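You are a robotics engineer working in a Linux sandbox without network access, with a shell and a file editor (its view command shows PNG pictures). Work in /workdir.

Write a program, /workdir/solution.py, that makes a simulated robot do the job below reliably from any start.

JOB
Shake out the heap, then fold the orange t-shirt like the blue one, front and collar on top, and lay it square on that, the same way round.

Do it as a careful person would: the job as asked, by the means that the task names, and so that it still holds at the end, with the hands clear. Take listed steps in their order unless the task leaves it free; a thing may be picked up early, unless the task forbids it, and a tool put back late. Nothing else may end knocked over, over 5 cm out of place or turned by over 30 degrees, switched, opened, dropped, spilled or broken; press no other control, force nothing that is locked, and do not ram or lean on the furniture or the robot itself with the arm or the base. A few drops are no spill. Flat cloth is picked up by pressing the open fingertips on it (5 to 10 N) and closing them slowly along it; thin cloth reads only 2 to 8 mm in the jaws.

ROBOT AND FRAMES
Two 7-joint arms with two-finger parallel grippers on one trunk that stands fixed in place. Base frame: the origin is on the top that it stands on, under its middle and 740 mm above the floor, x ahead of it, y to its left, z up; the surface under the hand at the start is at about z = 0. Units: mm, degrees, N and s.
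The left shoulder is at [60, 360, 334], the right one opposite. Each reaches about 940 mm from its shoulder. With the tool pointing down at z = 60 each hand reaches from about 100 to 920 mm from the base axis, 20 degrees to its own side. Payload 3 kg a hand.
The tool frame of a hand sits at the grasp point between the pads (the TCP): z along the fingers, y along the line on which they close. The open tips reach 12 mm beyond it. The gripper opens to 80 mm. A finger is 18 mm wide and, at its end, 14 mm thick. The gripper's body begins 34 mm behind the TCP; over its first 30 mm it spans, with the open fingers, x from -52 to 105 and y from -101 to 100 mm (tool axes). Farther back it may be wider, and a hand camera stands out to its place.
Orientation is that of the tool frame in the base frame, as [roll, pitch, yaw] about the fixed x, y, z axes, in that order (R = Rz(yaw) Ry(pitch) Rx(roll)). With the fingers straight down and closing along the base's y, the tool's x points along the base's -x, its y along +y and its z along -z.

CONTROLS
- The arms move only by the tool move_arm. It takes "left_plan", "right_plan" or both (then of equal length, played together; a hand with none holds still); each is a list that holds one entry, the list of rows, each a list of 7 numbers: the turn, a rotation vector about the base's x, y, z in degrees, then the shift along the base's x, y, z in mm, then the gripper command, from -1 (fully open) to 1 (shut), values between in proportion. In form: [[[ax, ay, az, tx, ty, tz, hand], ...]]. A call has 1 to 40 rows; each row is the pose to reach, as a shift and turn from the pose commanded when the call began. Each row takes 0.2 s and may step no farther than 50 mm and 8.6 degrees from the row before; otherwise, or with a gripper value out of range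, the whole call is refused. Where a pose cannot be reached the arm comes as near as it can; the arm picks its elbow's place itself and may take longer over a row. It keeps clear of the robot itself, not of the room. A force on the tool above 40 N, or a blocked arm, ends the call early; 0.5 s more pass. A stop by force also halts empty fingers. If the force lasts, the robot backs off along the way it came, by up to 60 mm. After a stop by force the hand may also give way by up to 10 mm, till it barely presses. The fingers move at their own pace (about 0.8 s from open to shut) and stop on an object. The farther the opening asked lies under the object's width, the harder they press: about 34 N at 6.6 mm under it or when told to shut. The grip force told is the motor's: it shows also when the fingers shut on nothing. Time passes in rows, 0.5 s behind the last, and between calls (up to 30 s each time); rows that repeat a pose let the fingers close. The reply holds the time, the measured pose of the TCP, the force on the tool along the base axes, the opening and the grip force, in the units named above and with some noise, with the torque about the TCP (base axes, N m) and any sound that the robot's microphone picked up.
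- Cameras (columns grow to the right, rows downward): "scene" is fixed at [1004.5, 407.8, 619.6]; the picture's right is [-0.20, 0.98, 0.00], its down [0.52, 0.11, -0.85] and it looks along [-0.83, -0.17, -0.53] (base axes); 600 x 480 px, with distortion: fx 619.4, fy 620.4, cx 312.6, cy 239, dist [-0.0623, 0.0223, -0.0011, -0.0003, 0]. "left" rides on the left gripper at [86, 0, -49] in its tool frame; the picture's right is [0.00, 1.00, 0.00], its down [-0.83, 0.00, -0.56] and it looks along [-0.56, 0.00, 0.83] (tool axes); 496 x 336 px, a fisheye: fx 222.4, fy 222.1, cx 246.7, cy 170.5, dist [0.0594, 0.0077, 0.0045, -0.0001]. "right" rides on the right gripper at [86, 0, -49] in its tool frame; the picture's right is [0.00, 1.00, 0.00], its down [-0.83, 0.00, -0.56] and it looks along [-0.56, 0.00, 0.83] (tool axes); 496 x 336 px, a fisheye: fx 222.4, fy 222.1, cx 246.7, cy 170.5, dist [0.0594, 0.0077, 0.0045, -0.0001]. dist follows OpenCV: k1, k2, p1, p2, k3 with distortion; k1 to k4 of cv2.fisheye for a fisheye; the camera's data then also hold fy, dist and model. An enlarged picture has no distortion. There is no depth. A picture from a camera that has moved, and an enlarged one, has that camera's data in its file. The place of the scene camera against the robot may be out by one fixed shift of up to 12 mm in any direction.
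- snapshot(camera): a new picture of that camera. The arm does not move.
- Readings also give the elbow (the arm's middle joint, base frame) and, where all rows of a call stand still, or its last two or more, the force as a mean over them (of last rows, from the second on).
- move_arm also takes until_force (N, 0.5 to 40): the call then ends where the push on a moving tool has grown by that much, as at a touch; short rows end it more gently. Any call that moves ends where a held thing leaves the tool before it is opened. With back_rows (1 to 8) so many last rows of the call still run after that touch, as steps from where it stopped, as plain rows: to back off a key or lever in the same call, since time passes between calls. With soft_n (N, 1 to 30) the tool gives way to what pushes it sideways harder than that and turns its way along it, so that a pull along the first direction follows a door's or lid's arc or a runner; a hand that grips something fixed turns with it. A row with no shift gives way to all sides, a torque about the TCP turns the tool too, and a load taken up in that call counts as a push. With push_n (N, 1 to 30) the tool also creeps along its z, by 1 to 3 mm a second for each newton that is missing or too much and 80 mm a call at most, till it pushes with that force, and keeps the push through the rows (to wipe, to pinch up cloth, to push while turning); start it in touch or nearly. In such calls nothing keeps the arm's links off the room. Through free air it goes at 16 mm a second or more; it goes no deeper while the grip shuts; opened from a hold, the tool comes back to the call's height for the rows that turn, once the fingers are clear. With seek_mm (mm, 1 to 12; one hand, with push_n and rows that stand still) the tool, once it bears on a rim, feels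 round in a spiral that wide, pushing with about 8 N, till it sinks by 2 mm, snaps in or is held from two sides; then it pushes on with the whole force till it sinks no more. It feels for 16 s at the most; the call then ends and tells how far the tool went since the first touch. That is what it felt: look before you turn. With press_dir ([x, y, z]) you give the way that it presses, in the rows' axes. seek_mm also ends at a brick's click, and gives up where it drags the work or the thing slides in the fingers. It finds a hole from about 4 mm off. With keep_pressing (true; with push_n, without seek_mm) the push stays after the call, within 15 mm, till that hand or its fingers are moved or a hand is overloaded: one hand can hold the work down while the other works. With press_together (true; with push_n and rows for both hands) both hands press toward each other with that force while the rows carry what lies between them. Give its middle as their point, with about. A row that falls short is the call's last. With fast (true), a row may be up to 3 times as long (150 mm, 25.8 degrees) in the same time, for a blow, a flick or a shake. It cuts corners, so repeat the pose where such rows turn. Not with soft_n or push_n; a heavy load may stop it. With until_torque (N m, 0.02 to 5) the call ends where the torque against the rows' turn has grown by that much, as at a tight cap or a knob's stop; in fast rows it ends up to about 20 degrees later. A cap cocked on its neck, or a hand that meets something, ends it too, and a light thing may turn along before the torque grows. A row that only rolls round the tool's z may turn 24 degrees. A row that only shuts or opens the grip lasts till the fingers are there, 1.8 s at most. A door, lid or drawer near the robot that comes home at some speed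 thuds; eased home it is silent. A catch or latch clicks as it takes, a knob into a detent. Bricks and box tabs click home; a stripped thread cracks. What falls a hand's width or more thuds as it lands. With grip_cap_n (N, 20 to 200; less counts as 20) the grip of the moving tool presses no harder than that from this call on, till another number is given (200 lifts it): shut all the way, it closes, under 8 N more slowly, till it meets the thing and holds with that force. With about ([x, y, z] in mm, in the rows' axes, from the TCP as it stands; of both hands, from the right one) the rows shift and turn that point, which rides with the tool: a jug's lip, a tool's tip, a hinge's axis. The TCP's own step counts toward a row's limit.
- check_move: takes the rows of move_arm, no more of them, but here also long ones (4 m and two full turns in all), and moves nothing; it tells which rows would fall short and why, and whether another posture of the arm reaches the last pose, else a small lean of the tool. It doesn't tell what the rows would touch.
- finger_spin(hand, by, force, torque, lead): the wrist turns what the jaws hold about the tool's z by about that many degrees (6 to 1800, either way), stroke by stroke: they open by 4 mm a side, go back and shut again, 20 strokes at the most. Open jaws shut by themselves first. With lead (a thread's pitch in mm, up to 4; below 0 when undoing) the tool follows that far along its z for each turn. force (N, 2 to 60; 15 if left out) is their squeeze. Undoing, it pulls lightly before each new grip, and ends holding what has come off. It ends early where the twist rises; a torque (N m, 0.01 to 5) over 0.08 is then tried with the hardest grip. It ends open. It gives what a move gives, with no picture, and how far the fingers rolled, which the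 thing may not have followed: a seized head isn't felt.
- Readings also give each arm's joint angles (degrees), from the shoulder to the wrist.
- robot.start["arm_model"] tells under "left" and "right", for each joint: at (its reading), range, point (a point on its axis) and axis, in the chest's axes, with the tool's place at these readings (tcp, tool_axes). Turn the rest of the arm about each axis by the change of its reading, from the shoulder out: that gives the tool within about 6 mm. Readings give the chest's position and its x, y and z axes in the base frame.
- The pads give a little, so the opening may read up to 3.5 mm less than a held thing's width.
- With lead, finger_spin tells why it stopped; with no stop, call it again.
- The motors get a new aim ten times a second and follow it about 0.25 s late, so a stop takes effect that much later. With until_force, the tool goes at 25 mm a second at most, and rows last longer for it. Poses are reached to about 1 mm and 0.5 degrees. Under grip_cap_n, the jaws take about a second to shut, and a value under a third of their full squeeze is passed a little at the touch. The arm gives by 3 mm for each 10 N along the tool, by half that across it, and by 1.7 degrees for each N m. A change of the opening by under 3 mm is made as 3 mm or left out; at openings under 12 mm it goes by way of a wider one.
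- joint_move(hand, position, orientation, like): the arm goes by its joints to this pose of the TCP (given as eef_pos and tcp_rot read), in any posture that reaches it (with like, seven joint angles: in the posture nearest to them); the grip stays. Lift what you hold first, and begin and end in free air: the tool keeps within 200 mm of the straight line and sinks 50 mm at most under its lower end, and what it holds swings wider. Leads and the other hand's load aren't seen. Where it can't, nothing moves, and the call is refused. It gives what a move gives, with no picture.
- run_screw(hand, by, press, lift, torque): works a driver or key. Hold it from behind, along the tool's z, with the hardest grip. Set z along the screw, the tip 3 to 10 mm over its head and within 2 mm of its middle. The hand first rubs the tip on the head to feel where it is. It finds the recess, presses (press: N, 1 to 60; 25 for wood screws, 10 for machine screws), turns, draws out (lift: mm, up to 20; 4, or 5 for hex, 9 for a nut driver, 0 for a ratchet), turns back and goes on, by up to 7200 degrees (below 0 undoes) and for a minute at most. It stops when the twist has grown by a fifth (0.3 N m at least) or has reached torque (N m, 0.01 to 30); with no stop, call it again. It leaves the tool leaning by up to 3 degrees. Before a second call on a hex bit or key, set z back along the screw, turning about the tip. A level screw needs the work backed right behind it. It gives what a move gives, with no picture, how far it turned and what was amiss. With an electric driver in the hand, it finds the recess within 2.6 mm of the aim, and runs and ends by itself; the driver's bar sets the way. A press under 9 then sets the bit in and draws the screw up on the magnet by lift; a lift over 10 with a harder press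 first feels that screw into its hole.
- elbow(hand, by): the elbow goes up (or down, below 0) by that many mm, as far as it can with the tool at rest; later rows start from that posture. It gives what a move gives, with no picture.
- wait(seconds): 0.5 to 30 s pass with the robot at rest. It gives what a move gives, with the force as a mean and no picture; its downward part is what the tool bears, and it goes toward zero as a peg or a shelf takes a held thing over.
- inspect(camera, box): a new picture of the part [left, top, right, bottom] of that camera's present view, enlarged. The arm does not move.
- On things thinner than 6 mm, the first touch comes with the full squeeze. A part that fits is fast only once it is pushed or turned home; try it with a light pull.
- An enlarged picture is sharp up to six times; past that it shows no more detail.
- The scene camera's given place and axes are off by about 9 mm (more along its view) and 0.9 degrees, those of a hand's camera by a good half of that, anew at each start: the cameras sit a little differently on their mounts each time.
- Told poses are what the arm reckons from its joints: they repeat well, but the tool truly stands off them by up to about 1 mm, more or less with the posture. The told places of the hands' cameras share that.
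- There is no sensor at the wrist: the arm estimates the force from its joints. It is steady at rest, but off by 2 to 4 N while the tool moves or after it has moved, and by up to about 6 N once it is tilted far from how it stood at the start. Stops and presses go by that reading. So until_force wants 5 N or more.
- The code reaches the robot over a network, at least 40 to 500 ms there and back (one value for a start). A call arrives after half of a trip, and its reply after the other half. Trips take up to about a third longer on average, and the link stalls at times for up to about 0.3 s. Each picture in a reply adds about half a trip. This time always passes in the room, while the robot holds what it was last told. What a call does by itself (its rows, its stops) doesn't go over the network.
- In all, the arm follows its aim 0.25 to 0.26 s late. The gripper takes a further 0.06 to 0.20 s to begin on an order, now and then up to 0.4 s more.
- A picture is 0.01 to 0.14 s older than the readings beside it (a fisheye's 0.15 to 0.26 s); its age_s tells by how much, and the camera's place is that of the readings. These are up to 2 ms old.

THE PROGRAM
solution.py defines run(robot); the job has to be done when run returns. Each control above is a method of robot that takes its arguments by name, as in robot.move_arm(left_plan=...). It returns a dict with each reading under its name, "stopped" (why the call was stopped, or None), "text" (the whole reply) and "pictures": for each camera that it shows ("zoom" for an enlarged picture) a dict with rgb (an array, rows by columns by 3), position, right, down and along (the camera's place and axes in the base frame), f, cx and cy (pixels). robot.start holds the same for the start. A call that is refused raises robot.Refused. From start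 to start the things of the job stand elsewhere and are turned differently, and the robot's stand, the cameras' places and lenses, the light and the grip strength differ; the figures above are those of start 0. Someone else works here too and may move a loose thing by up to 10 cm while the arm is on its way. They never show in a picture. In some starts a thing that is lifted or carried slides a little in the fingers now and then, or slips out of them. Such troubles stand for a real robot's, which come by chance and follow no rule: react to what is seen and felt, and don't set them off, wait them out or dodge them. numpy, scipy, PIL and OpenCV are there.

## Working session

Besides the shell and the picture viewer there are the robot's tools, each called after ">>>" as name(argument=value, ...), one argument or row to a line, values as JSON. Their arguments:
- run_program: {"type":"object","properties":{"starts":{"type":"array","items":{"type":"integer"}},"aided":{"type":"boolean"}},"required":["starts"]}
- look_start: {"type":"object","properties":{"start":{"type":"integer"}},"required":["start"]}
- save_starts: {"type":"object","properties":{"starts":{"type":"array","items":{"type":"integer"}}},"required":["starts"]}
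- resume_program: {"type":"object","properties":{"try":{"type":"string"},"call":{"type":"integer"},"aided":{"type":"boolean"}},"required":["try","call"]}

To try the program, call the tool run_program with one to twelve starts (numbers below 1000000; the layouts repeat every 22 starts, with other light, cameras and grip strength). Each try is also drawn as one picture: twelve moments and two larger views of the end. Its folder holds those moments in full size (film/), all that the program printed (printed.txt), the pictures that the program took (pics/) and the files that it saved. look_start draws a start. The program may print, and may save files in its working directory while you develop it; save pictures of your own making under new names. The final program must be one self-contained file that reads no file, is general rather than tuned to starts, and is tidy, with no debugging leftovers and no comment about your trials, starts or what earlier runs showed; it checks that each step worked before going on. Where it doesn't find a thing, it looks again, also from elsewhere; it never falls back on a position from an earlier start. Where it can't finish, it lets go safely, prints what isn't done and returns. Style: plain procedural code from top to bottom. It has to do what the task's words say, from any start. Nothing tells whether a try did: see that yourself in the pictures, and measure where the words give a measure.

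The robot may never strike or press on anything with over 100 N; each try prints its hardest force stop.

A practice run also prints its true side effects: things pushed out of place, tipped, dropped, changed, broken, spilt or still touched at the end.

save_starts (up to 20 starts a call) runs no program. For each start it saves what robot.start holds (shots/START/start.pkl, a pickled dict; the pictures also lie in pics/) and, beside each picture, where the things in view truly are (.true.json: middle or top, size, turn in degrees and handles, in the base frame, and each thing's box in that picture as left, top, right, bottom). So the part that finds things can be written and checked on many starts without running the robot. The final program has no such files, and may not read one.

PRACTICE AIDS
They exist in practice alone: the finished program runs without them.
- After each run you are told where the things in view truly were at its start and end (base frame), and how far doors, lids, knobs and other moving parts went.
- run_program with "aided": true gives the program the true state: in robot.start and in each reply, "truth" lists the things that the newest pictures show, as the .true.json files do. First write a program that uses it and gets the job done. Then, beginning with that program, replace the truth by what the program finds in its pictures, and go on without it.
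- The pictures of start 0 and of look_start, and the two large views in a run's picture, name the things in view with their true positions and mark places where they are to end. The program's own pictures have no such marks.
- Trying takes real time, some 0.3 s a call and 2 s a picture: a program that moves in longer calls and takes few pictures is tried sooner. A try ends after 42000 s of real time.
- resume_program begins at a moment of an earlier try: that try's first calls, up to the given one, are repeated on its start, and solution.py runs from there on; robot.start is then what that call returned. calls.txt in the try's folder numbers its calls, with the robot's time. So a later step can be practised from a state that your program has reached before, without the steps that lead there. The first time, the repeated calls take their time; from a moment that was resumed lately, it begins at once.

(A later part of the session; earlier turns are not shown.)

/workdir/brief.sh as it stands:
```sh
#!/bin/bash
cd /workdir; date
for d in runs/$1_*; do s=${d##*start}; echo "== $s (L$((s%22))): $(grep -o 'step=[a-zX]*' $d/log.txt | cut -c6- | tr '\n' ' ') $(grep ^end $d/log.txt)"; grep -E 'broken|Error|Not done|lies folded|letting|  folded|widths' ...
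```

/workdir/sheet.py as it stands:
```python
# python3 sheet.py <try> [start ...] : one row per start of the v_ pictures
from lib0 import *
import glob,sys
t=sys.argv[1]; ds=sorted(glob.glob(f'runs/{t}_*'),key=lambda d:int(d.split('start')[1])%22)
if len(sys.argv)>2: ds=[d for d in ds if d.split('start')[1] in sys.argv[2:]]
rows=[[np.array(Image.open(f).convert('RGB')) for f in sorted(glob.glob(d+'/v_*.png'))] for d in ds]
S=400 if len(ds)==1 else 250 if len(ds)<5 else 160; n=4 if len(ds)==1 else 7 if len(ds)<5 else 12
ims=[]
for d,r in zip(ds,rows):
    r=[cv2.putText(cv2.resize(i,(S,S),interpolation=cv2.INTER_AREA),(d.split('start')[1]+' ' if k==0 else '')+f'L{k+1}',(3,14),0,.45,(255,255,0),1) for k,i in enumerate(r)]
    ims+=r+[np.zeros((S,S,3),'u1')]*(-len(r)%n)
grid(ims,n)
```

>>> run_program(
  starts=[44,45,46,47,49,50,51,53,274,56,58,63],
  aided=true,
)

```text
start 44: the program ran to its end; ended at 446 s after 199 calls; force stops 0; side effects: none; picture: runs/029_start44/film.png
truly, at the start (base frame, mm): orange t-shirt middle [400.0, 246.0, 33.0], its own corners (two of the hem, then the upper outer ends) [[334.0, 166.0, 3.0], [413.0, 207.0, 1.0], [496.0, 218.0, 4.0], [322.0, 308.0, 1.0]], the middle of its top edge [459.0, 328.0, 11.0], 23% lying open; folded blue t-shirt middle [537.0, -4.0, 30.0], turned 136.0 degrees; folded yellow t-shirt middle [536.0, -12.0, 10.0], turned 133.0 degrees
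truly, at the end (base frame, mm): orange t-shirt middle [293.0, 34.0, 17.0], its own corners (two of the hem, then the upper outer ends) [[383.0, -150.0, 2.0], [420.0, 117.0, 3.0], [282.0, 211.0, 3.0], [145.0, -58.0, 9.0]], the middle of its top edge [292.0, 43.0, 20.0], 47% lying open; folded blue t-shirt middle [537.0, -4.0, 30.0], turned 136.0 degrees; folded yellow t-shirt middle [536.0, -12.0, 10.0], turned 134.0 degrees

start 45: the program ran to its end; ended at 412 s after 188 calls; force stops 0; side effects: none; picture: runs/029_start45/film.png
truly, at the start (base frame, mm): orange t-shirt middle [390.0, -398.0, 33.0], its own corners (two of the hem, then the upper outer ends) [[303.0, -340.0, 3.0], [352.0, -414.0, 1.0], [372.0, -496.0, 4.0], [444.0, -313.0, 1.0]], the middle of its top edge [478.0, -447.0, 11.0], 23% lying open; folded blue t-shirt middle [181.0, -566.0, 30.0], turned 58.0 degrees; folded yellow t-shirt middle [171.0, -570.0, 10.0], turned 56.0 degrees
truly, at the end (base frame, mm): orange t-shirt middle [273.0, -35.0, 14.0], its own corners (two of the hem, then the upper outer ends) [[437.0, -65.0, 2.0], [275.0, 167.0, 2.0], [237.0, -49.0, 17.0], [347.0, -220.0, 2.0]], the middle of its top edge [338.0, -36.0, 6.0], 48% lying open

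start 46: the program ran to its end; ended at 382 s after 167 calls; force stops 0; side effects: none; picture: runs/029_start46/film.png
truly, at the start (base frame, mm): orange t-shirt middle [556.0, -365.0, 33.0], its own corners (two of the hem, then the upper outer ends) [[458.0, -330.0, 3.0], [523.0, -391.0, 1.0], [562.0, -465.0, 4.0], [587.0, -270.0, 1.0]], the middle of its top edge [653.0, -393.0, 11.0], 23% lying open; folded blue t-shirt middle [311.0, -499.0, 30.0], turned 44.0 degrees; folded yellow t-shirt middle [303.0, -498.0, 10.0], turned 41.0 degrees
truly, at the end (base frame, mm): orange t-shirt middle [441.0, -31.0, 8.0], its own corners (two of the hem, then the upper outer ends) [[314.0, -174.0, 12.0], [319.0, 108.0, 10.0], [552.0, 28.0, 21.0], [531.0, -75.0, 15.0]], the middle of its top edge [617.0, -29.0, 3.0], 68% lying open

start 47: the program ran to its end; ended at 393 s after 173 calls; force stops 0; side effects: toddler tee is still touched; picture: runs/029_start47/film.png
truly, at the start (base frame, mm): orange t-shirt middle [188.0, 156.0, 33.0], its own corners (two of the hem, then the upper outer ends) [[152.0, 58.0, 3.0], [213.0, 123.0, 1.0], [288.0, 161.0, 4.0], [93.0, 189.0, 1.0]], the middle of its top edge [216.0, 253.0, 11.0], 23% lying open; folded blue t-shirt middle [394.0, 11.0, 30.0], turned 151.0 degrees; folded yellow t-shirt middle [398.0, 2.0, 10.0], turned 148.0 degrees
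truly, at the end (base frame, mm): orange t-shirt middle [157.0, 16.0, 12.0], its own corners (two of the hem, then the upper outer ends) [[137.0, -119.0, 29.0], [135.0, 114.0, 25.0], [201.0, 73.0, 40.0], [211.0, -20.0, 21.0]], the middle of its top edge [289.0, 27.0, 2.0], 46% lying open

start 49: the program ran to its end; ended at 379 s after 156 calls; force stops 0; side effects: none; picture: runs/029_start49/film.png
truly, at the start (base frame, mm): orange t-shirt middle [339.0, 199.0, 33.0], its own corners (two of the hem, then the upper outer ends) [[306.0, 101.0, 3.0], [365.0, 168.0, 1.0], [438.0, 208.0, 4.0], [243.0, 228.0, 1.0]], the middle of its top edge [363.0, 297.0, 11.0], 23% lying open; folded blue t-shirt middle [514.0, -11.0, 30.0], turned 128.0 degrees; folded yellow t-shirt middle [514.0, -18.0, 10.0], turned 126.0 degrees
truly, at the end (base frame, mm): orange t-shirt middle [220.0, 95.0, 8.0], its own corners (two of the hem, then the upper outer ends) [[145.0, -57.0, 27.0], [68.0, 192.0, 14.0], [274.0, 125.0, 16.0], [295.0, 83.0, 28.0]], the middle of its top edge [387.0, 142.0, 2.0], 62% lying open; folded blue t-shirt middle [514.0, -11.0, 30.0], turned 128.0 degrees; folded yellow t-shirt middle [514.0, -18.0, 10.0], turned 126.0 degrees

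start 50: the program ran to its end; ended at 397 s after 191 calls; force stops 0; side effects: none; picture: runs/029_start50/film.png
truly, at the start (base frame, mm): orange t-shirt middle [367.0, 222.0, 33.0], its own corners (two of the hem, then the upper outer ends) [[318.0, 130.0, 3.0], [387.0, 186.0, 1.0], [466.0, 213.0, 4.0], [277.0, 268.0, 1.0]], the middle of its top edge [408.0, 314.0, 11.0], 23% lying open; folded blue t-shirt middle [513.0, -7.0, 30.0], turned 146.0 degrees; folded yellow t-shirt middle [517.0, -17.0, 10.0], turned 144.0 degrees
truly, at the end (base frame, mm): orange t-shirt middle [208.0, 84.0, 9.0], its own corners (two of the hem, then the upper outer ends) [[125.0, -91.0, 10.0], [77.0, 152.0, 6.0], [237.0, 156.0, 36.0], [294.0, 94.0, 19.0]], the middle of its top edge [375.0, 142.0, 6.0], 61% lying open

start 51: the program ran to its end; ended at 434 s after 190 calls; force stops 0; side effects: none; picture: runs/029_start51/film.png
truly, at the start (base frame, mm): orange t-shirt middle [332.0, 256.0, 33.0], its own corners (two of the hem, then the upper outer ends) [[314.0, 153.0, 3.0], [362.0, 228.0, 1.0], [429.0, 279.0, 4.0], [232.0, 271.0, 1.0]], the middle of its top edge [342.0, 357.0, 11.0], 23% lying open; folded blue t-shirt middle [431.0, -3.0, 30.0], turned 133.0 degrees; folded yellow t-shirt middle [431.0, -10.0, 10.0], turned 131.0 degrees
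truly, at the end (base frame, mm): orange t-shirt middle [140.0, 17.0, 19.0], its own corners (two of the hem, then the upper outer ends) [[93.0, -98.0, 2.0], [89.0, -166.0, 23.0], [250.0, 36.0, 9.0], [86.0, 164.0, 38.0]], the middle of its top edge [68.0, 128.0, 8.0], 33% lying open; folded blue t-shirt middle [431.0, -3.0, 30.0], turned 133.0 degrees; folded yellow t-shirt middle [431.0, -10.0, 10.0], turned 131.0 degrees

start 53: the program ran to its end; ended at 405 s after 195 calls; force stops 0; side effects: none; picture: runs/029_start53/film.png
truly, at the start (base frame, mm): orange t-shirt middle [316.0, 286.0, 33.0], its own corners (two of the hem, then the upper outer ends) [[266.0, 194.0, 3.0], [336.0, 249.0, 1.0], [415.0, 276.0, 4.0], [227.0, 332.0, 1.0]], the middle of its top edge [358.0, 378.0, 11.0], 23% lying open; folded blue t-shirt middle [419.0, 40.0, 30.0], turned 118.0 degrees; folded yellow t-shirt middle [419.0, 36.0, 10.0], turned 115.0 degrees
truly, at the end (base frame, mm): orange t-shirt middle [166.0, -3.0, 12.0], its own corners (two of the hem, then the upper outer ends) [[297.0, 129.0, 2.0], [287.0, -145.0, 11.0], [85.0, -159.0, 1.0], [96.0, 159.0, 8.0]], the middle of its top edge [209.0, -15.0, 19.0], 49% lying open; folded blue t-shirt middle [420.0, 40.0, 30.0], turned 118.0 degrees; folded yellow t-shirt middle [419.0, 36.0, 10.0], turned 115.0 degrees

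start 274: the program ran to its end; ended at 372 s after 170 calls; force stops 0; side effects: none; picture: runs/029_start274/film.png
truly, at the start (base frame, mm): orange t-shirt middle [363.0, 434.0, 33.0], its own corners (two of the hem, then the upper outer ends) [[416.0, 344.0, 3.0], [404.0, 433.0, 1.0], [422.0, 515.0, 4.0], [277.0, 381.0, 1.0]], the middle of its top edge [305.0, 517.0, 11.0], 23% lying open; folded blue t-shirt middle [584.0, 299.0, 30.0], turned 175.0 degrees; folded yellow t-shirt middle [589.0, 294.0, 10.0], turned 172.0 degrees
truly, at the end (base frame, mm): orange t-shirt middle [310.0, 45.0, 17.0], its own corners (two of the hem, then the upper outer ends) [[414.0, 74.0, 5.0], [295.0, 169.0, 31.0], [242.0, 195.0, 4.0], [279.0, -149.0, 1.0]], the middle of its top edge [364.0, 37.0, 17.0], 35% lying open; folded blue t-shirt middle [584.0, 299.0, 30.0], turned 175.0 degrees; folded yellow t-shirt middle [589.0, 294.0, 10.0], turned 172.0 degrees

start 56: the program ran to its end; ended at 371 s after 189 calls; force stops 0; side effects: toddler tee is still touched; picture: runs/029_start56/film.png
truly, at the start (base frame, mm): orange t-shirt middle [284.0, 292.0, 33.0], its own corners (two of the hem, then the upper outer ends) [[217.0, 214.0, 3.0], [296.0, 253.0, 1.0], [380.0, 262.0, 4.0], [207.0, 356.0, 1.0]], the middle of its top edge [345.0, 373.0, 11.0], 23% lying open; folded blue t-shirt middle [415.0, 55.0, 30.0], turned 143.0 degrees; folded yellow t-shirt middle [418.0, 45.0, 10.0], turned 140.0 degrees
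truly, at the end (base frame, mm): orange t-shirt middle [490.0, -232.0, 315.0], its own corners (two of the hem, then the upper outer ends) [[573.0, -234.0, 271.0], [496.0, -234.0, 355.0], [496.0, -183.0, 201.0], [535.0, -324.0, 193.0]], the middle of its top edge [408.0, -260.0, 220.0], 13% lying open; folded blue t-shirt middle [415.0, 55.0, 30.0], turned 143.0 degrees

start 58: the program ran to its end; ended at 383 s after 168 calls; force stops 0; side effects: none; picture: runs/029_start58/film.png
truly, at the start (base frame, mm): orange t-shirt middle [321.0, 176.0, 33.0], its own corners (two of the hem, then the upper outer ends) [[246.0, 104.0, 3.0], [329.0, 135.0, 1.0], [413.0, 136.0, 4.0], [250.0, 247.0, 1.0]], the middle of its top edge [389.0, 250.0, 11.0], 23% lying open; folded blue t-shirt middle [488.0, -26.0, 30.0], turned 135.0 degrees; folded yellow t-shirt middle [488.0, -34.0, 10.0], turned 133.0 degrees
truly, at the end (base frame, mm): orange t-shirt middle [226.0, 49.0, 9.0], its own corners (two of the hem, then the upper outer ends) [[152.0, -105.0, 22.0], [73.0, 146.0, 16.0], [260.0, 255.0, 13.0], [369.0, -50.0, 33.0]], the middle of its top edge [377.0, 97.0, 4.0], 71% lying open; folded blue t-shirt middle [488.0, -26.0, 30.0], turned 135.0 degrees; folded yellow t-shirt middle [488.0, -34.0, 10.0], turned 133.0 degrees

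start 63: the program ran to its end; ended at 385 s after 190 calls; force stops 0; side effects: none; picture: runs/029_start63/film.png
truly, at the start (base frame, mm): orange t-shirt middle [345.0, 123.0, 33.0], its own corners (two of the hem, then the upper outer ends) [[270.0, 50.0, 3.0], [353.0, 82.0, 1.0], [437.0, 84.0, 4.0], [273.0, 193.0, 1.0]], the middle of its top edge [412.0, 198.0, 11.0], 23% lying open; folded blue t-shirt middle [527.0, -7.0, 30.0], turned 139.0 degrees; folded yellow t-shirt middle [527.0, -16.0, 10.0], turned 136.0 degrees
truly, at the end (base frame, mm): orange t-shirt middle [246.0, 50.0, 18.0], its own corners (two of the hem, then the upper outer ends) [[364.0, -53.0, 2.0], [303.0, 151.0, 3.0], [244.0, 164.0, 16.0], [175.0, -112.0, 4.0]], the middle of its top edge [288.0, 24.0, 5.0], 36% lying open; folded blue t-shirt middle [527.0, -7.0, 30.0], turned 139.0 degrees; folded yellow t-shirt middle [527.0, -16.0, 10.0], turned 136.0 degrees
```

```bash
cd /workdir; ./brief.sh 029 10; python3 sheet.py 029 44 45 46 47
```

```text
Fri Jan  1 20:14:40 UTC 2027
== 274 (L10): start line line line tips tips line tips tips hem sleeve sleeveX line tips tips line tips  end t=372 c=170 real=2843
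step broken off: the sleeves do not lie folded
    if now["reply"]["time"] - now["robot"].start["time"] > LIMIT: raise SystemError("dev time limit")
SystemError: dev time limit
== 44 (L0): start line line line tips tips line tips tips hem sleeve sleeveX line tips tips line line line tips  end t=446 c=198 real=3575
step broken off: the sleeves do not lie folded
    if now["reply"]["time"] - now["robot"].start["time"] > LIMIT: raise SystemError("dev time limit")
SystemError: dev time limit
== 45 (L1): start line line line line line tips tips hem line tips tips hem sleeve sleeveX line tips  end t=412 c=187 real=3067
step broken off: the sleeves do not lie folded
    if now["reply"]["time"] - now["robot"].start["time"] > LIMIT: raise SystemError("dev time limit")
SystemError: dev time limit
== 46 (L2): start line line line tips tips hem sleeve foldedX line tips tips hem sleeve  end t=382 c=165 real=2480
   widths [[109, 107, 103], [107, 111, 111]] (620,-6)@1
step broken off: a hand fell short
step broken off: the sleeves do not lie folded
    if now["reply"]["time"] - now["robot"].start["time"] > LIMIT: raise SystemError("dev time limit")
SystemError: dev time limit
== 47 (L3): start line line line tips tips line tips tips line line line tips tips hem sleeve  end t=393 c=173 real=3332
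step broken off: the sleeves do not lie folded
    if now["reply"]["time"] - now["robot"].start["time"] > LIMIT: raise SystemError("dev time limit")
SystemError: dev time limit
== 49 (L5): start line line line tips tips line tips tips line tips tips hem sleeve  end t=379 c=155 real=2466
   widths [[105, 109, 114], [106, 105, 105]] (402,141)@16
step broken off: no room for the move
    if now["reply"]["time"] - now["robot"].start["time"] > LIMIT: raise SystemError("dev time limit")
SystemError: dev time limit
== 50 (L6): start line line line tips tips line tips tips hem sleeve sleeveX line tips tips hem sleeve  end t=396 c=189 real=2914
      2 step broken off: the sleeves do not lie folded
    if now["reply"]["time"] - now["robot"].start["time"] > LIMIT: raise SystemError("dev time limit")
SystemError: dev time limit
== 51 (L7): start line line line tips tips line line line tips tips line line line tips tips tipsX line line line tips  end t=434 c=190 real=3490
step broken off: the left hand holds no cloth
    if now["reply"]["time"] - now["robot"].start["time"] > LIMIT: raise SystemError("dev time limit")
SystemError: dev time limit
== 53 (L9): start line line line tips tips hem line tips tips line line line tips tips line line line tips  end t=405 c=194 real=3374
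    if now["reply"]["time"] - now["robot"].start["time"] > LIMIT: raise SystemError("dev time limit")
SystemError: dev time limit
== 56 (L12): start startX startX startX startX startX startX startX startX startX startX startX startX startX startX startX  end t=368 c=188 real=3568
      2 step broken off: a hand fell short
while letting go: a hand fell short
    if now["reply"]["time"] - now["robot"].start["time"] > LIMIT: raise SystemError("dev time limit")
SystemError: dev time limit
== 58 (L14): start line line line tips tips line line line tips tips hem line tips tips  end t=383 c=167 real=3097
    if now["reply"]["time"] - now["robot"].start["time"] > LIMIT: raise SystemError("dev time limit")
SystemError: dev time limit
== 63 (L19): start line line line tips tips hem sleeveX sleeveX line tips tips line tips tips line tips tips line tips  end t=385 c=190 real=3200
      2 step broken off: a sleeve is out of reach
    if now["reply"]["time"] - now["robot"].start["time"] > LIMIT: raise SystemError("dev time limit")
SystemError: dev time limit
```

View /tmp/m.png

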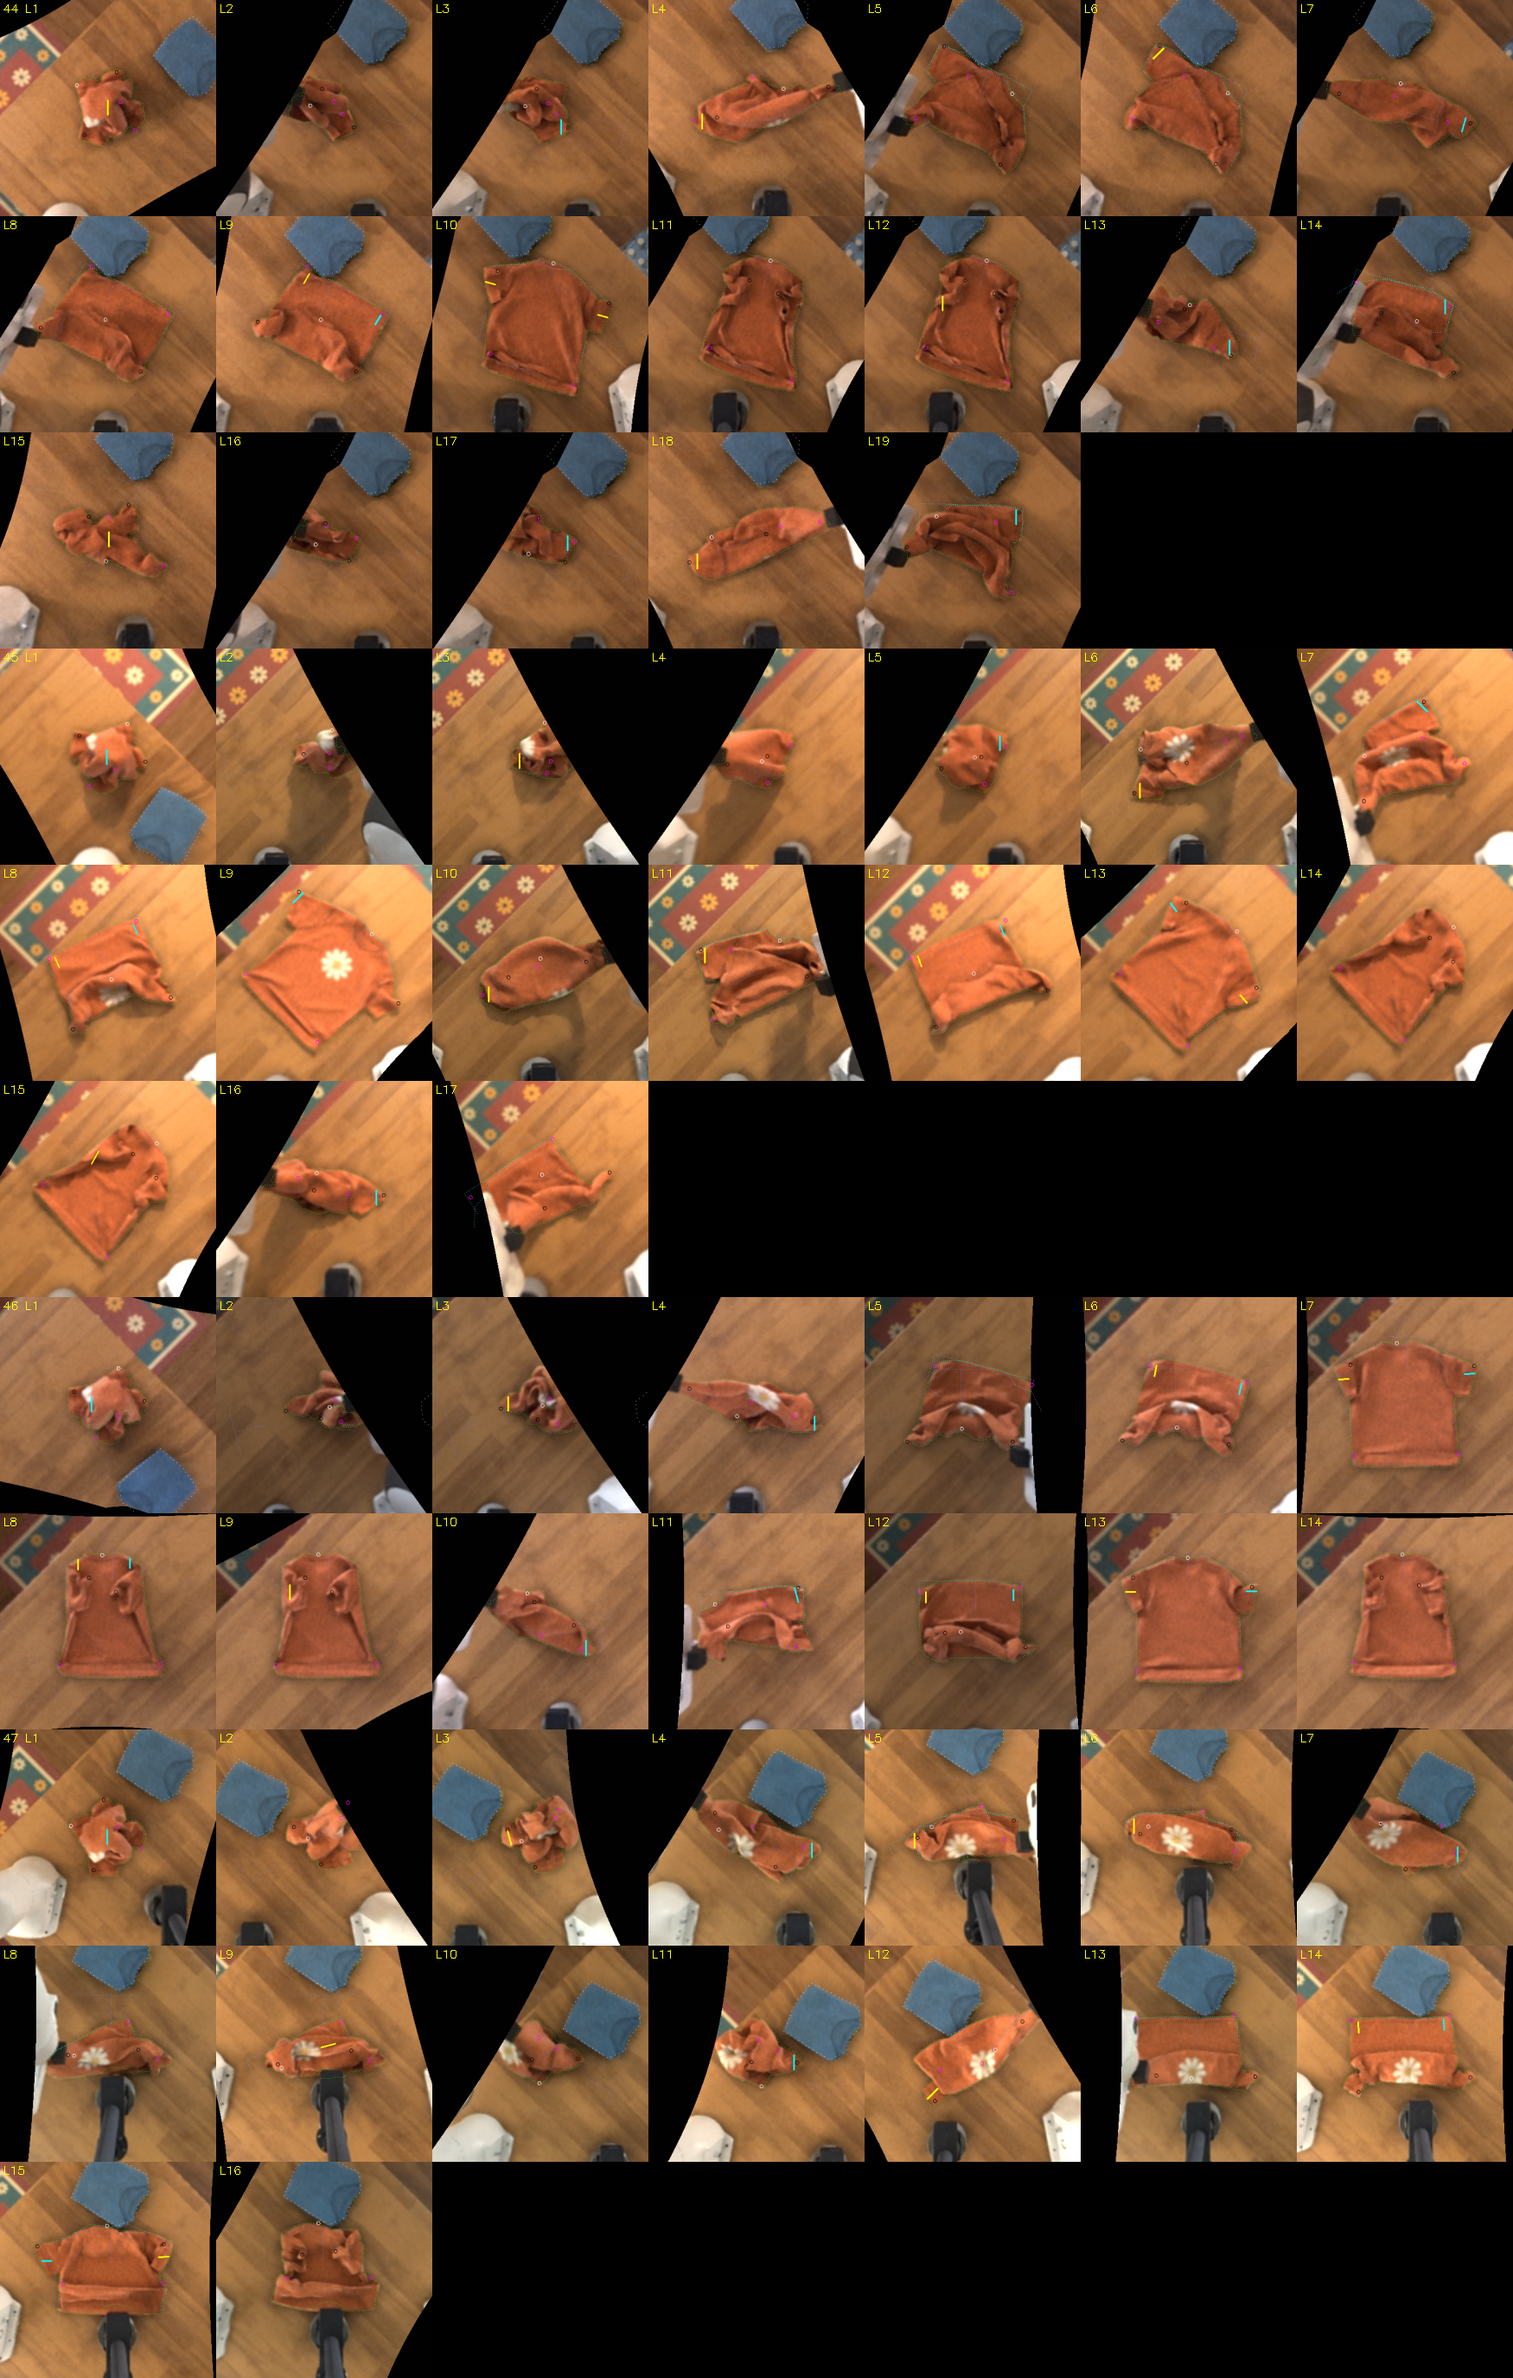

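```bash
cd /workdir; python3 sheet.py 029 49 50 51 53
```

```text
(no output)
```

View /tmp/m.png

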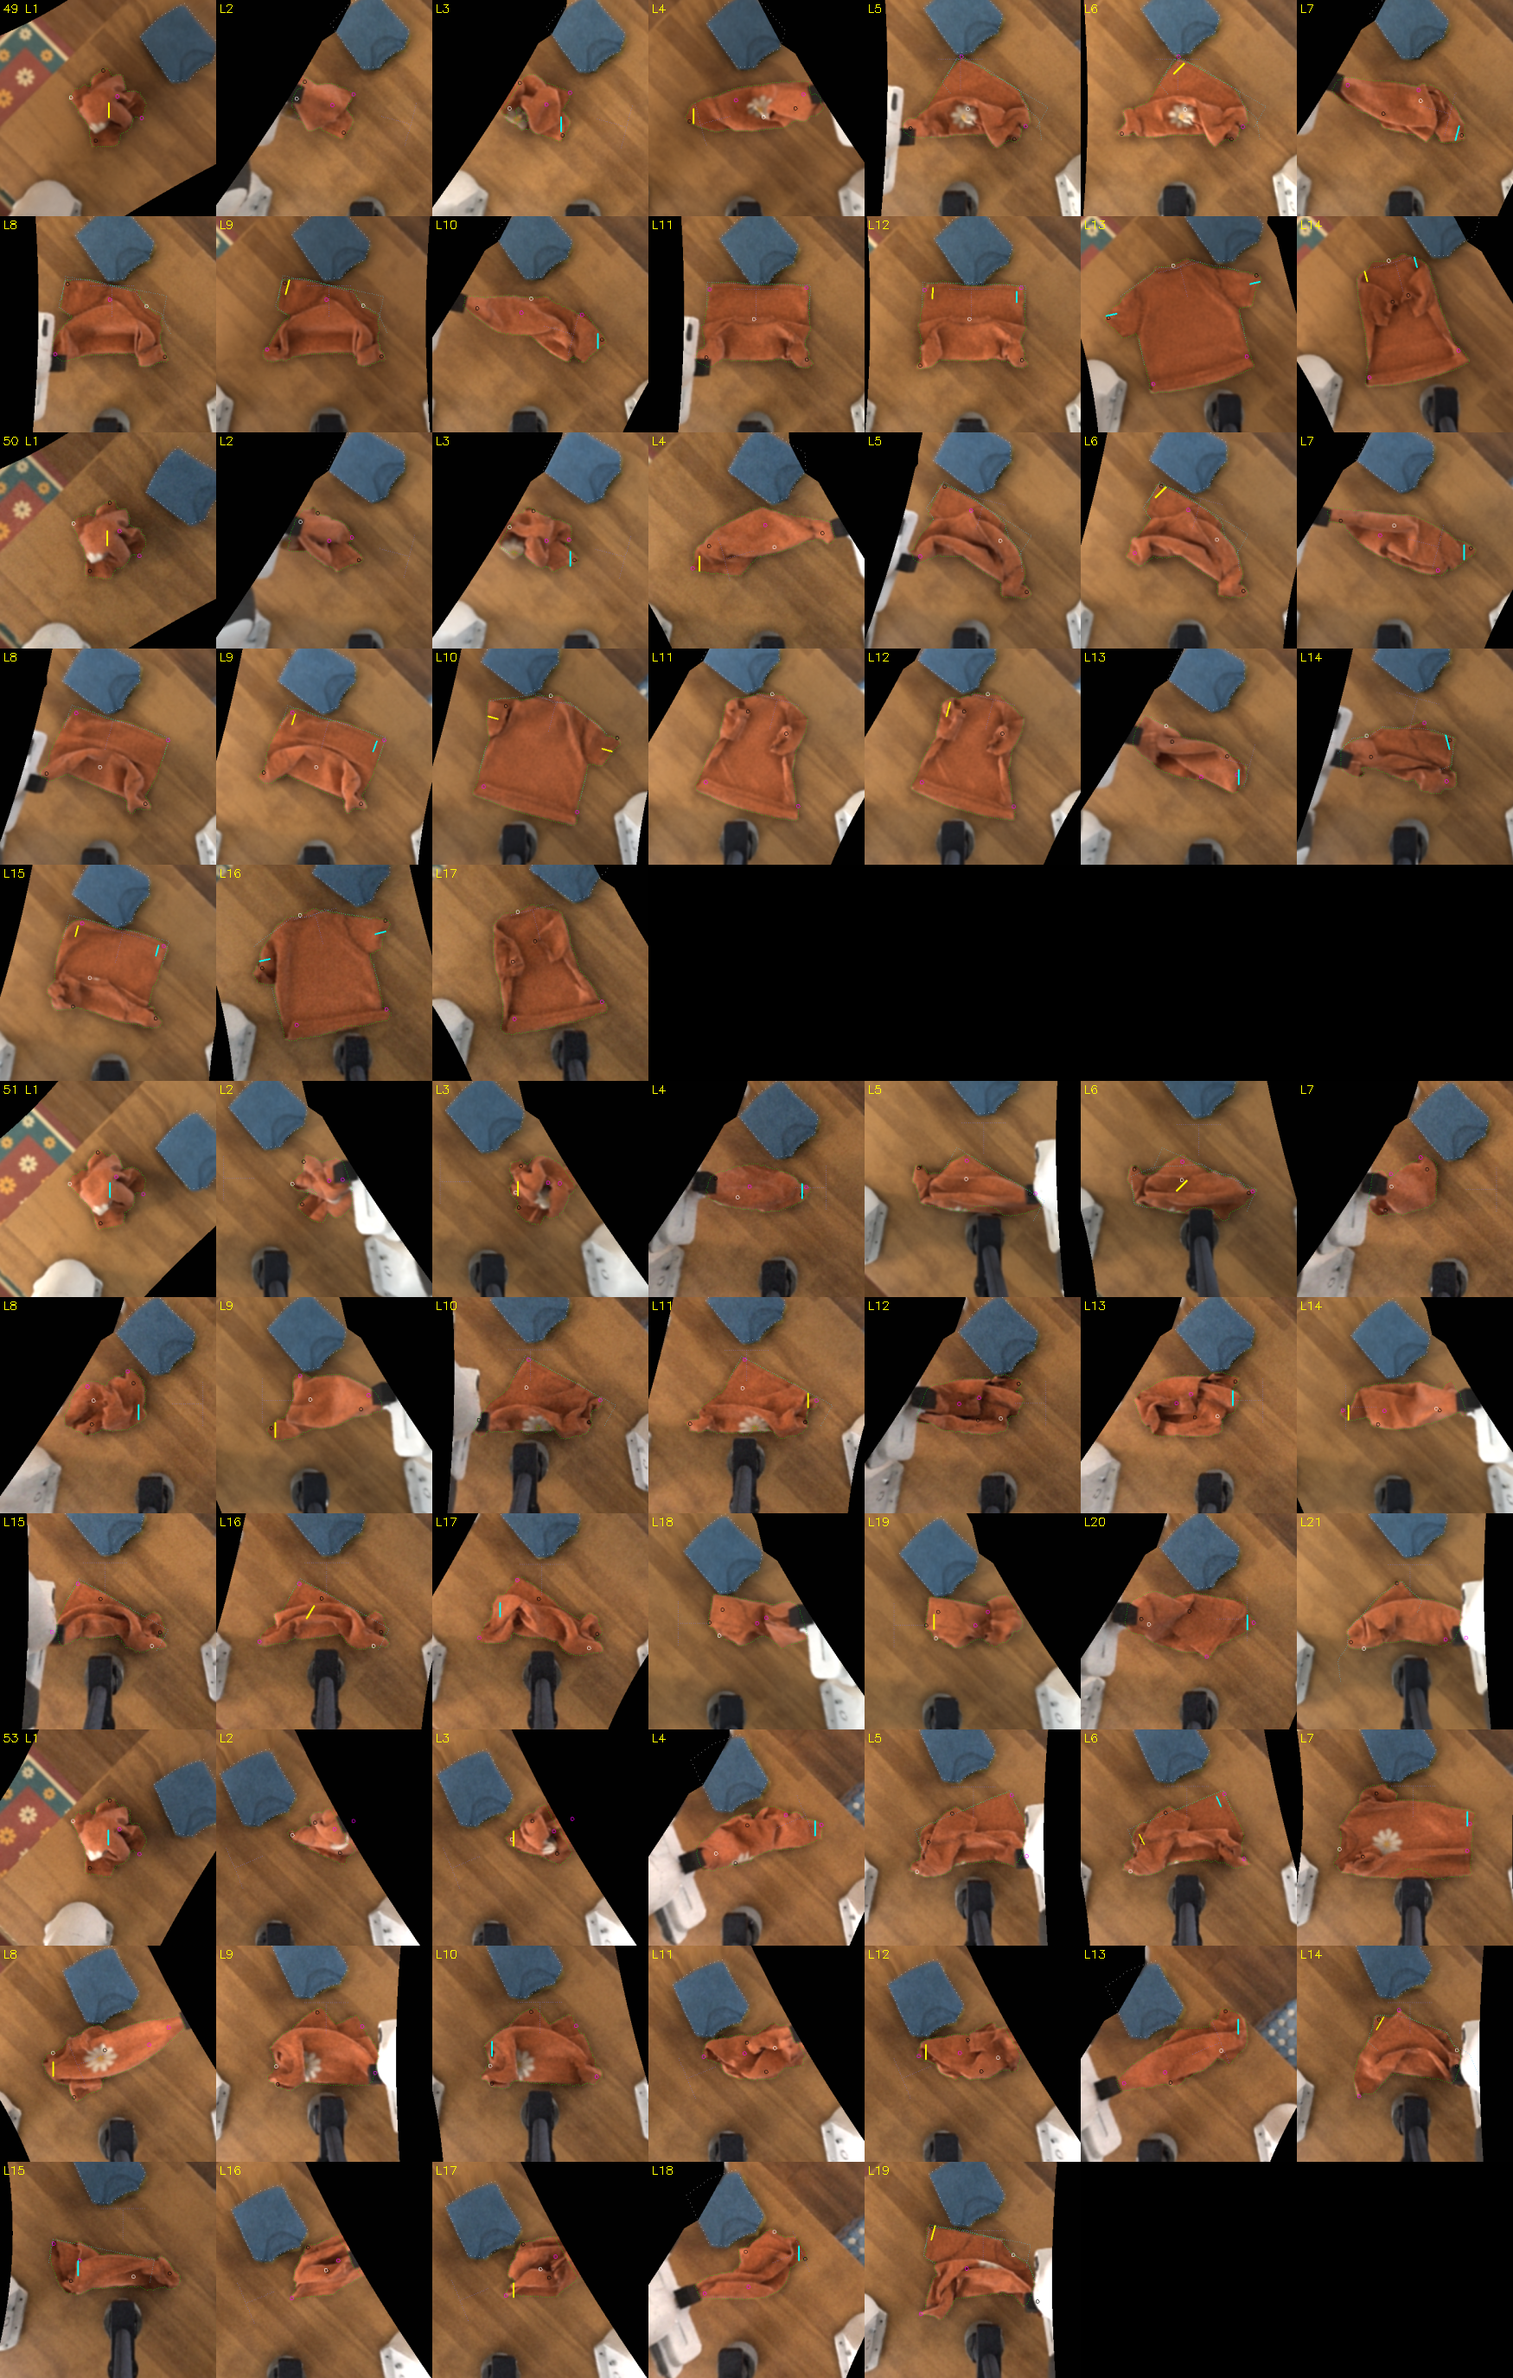

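```bash
cd /workdir; python3 sheet.py 029 274 58 63; cut -c1-210 runs/029_start56/log.txt | head -24
```

```text
survey t=22 c=15 (279.8016147635525+291.9648212226067j) ('(416,57)@-127', 41, [547.0, 257.0, 257.0, 428.0], [[0.3, -4.2, 2.2, 0.1, 0.2, 0.6], [1.5, 2.8, -2.4, -0.0, 0.1, 0.3]])
   pile (416,59)@-128 []
L1 t=35 c=19 real=41 step=start mid (282,290) area 27 print 881 whole True held []
   REFUSED joint_move it found no way there; nothing moved [287.5, 287.5, 148.4]
   pinch t=57 c=24 r[288, 288, 27, 90, 0, 0] op 6.0 [z28.6 F6 STOP 6.0]
step broken off: a hand fell short
   recover t=60 c=25 l[400, 500, 340, -60, 0, 0] op 80.0 r[283, 288, 462, 107, 0, -1] op 5.8 ['[z28.6 F6 STOP', '6.0]']
step broken off: a hand fell short
   recover t=62 c=27 l[400, 500, 340, -60, 0, 0] op 80.0 r[283, 288, 463, 107, 0, -1] op 5.8 ['[z28.6 F6 STOP', '6.0]']
while letting go: a hand fell short
L2 t=71 c=33 real=483 step=startX None
L3 t=74 c=36 real=530 step=startX None
L4 t=78 c=39 real=578 step=startX None
survey t=103 c=54 (393.6868512110727-82.10207612456747j) ('(416,58)@-128', 45, [551.0, 257.0, 257.0, 431.0], [[1.9, -4.0, 3.0, 0.1, 0.0, 0.6], [2.6, 2.4, -3.0, -0.1, 0.0, 0.4]])
   pile (415,52)@-128 []
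L5 t=114 c=58 real=1012 step=startX mid (295,-22) area 93 print 200 whole False held []
L6 t=118 c=61 real=1050 step=startX mid (203,41) area 104 print 0 whole False held []
L7 t=127 c=65 real=1158 step=startX None
survey t=152 c=80 (429.9543676662321-77.56518904823989j) ('(416,58)@-128', 45, [551.0, 257.0, 257.0, 431.0], [[1.7, -3.3, 3.5, 0.2, 0.0, 0.6], [2.9, 3.5, -3.0, -0.0, -0.0, 0.4]])
L8 t=163 c=84 real=1609 step=startX mid (305,-46) area 86 print 750 whole False held []
L9 t=167 c=87 real=1654 step=startX mid (192,-20) area 100 print 794 whole False held []
L10 t=176 c=91 real=1763 step=startX None
survey t=203 c=106 (365.9590517241379-158.0603448275862j) ('(416,57)@-128', 43, [555.0, 257.0, 257.0, 431.0], [[1.0, -2.9, 2.4, 0.3, 0.1, 0.6], [2.5, 3.3, -3.5, -0.0, 0.0, 0.4]])
L11 t=213 c=110 real=2218 step=startX mid (252,-88) area 83 print 594 whole False held []
```

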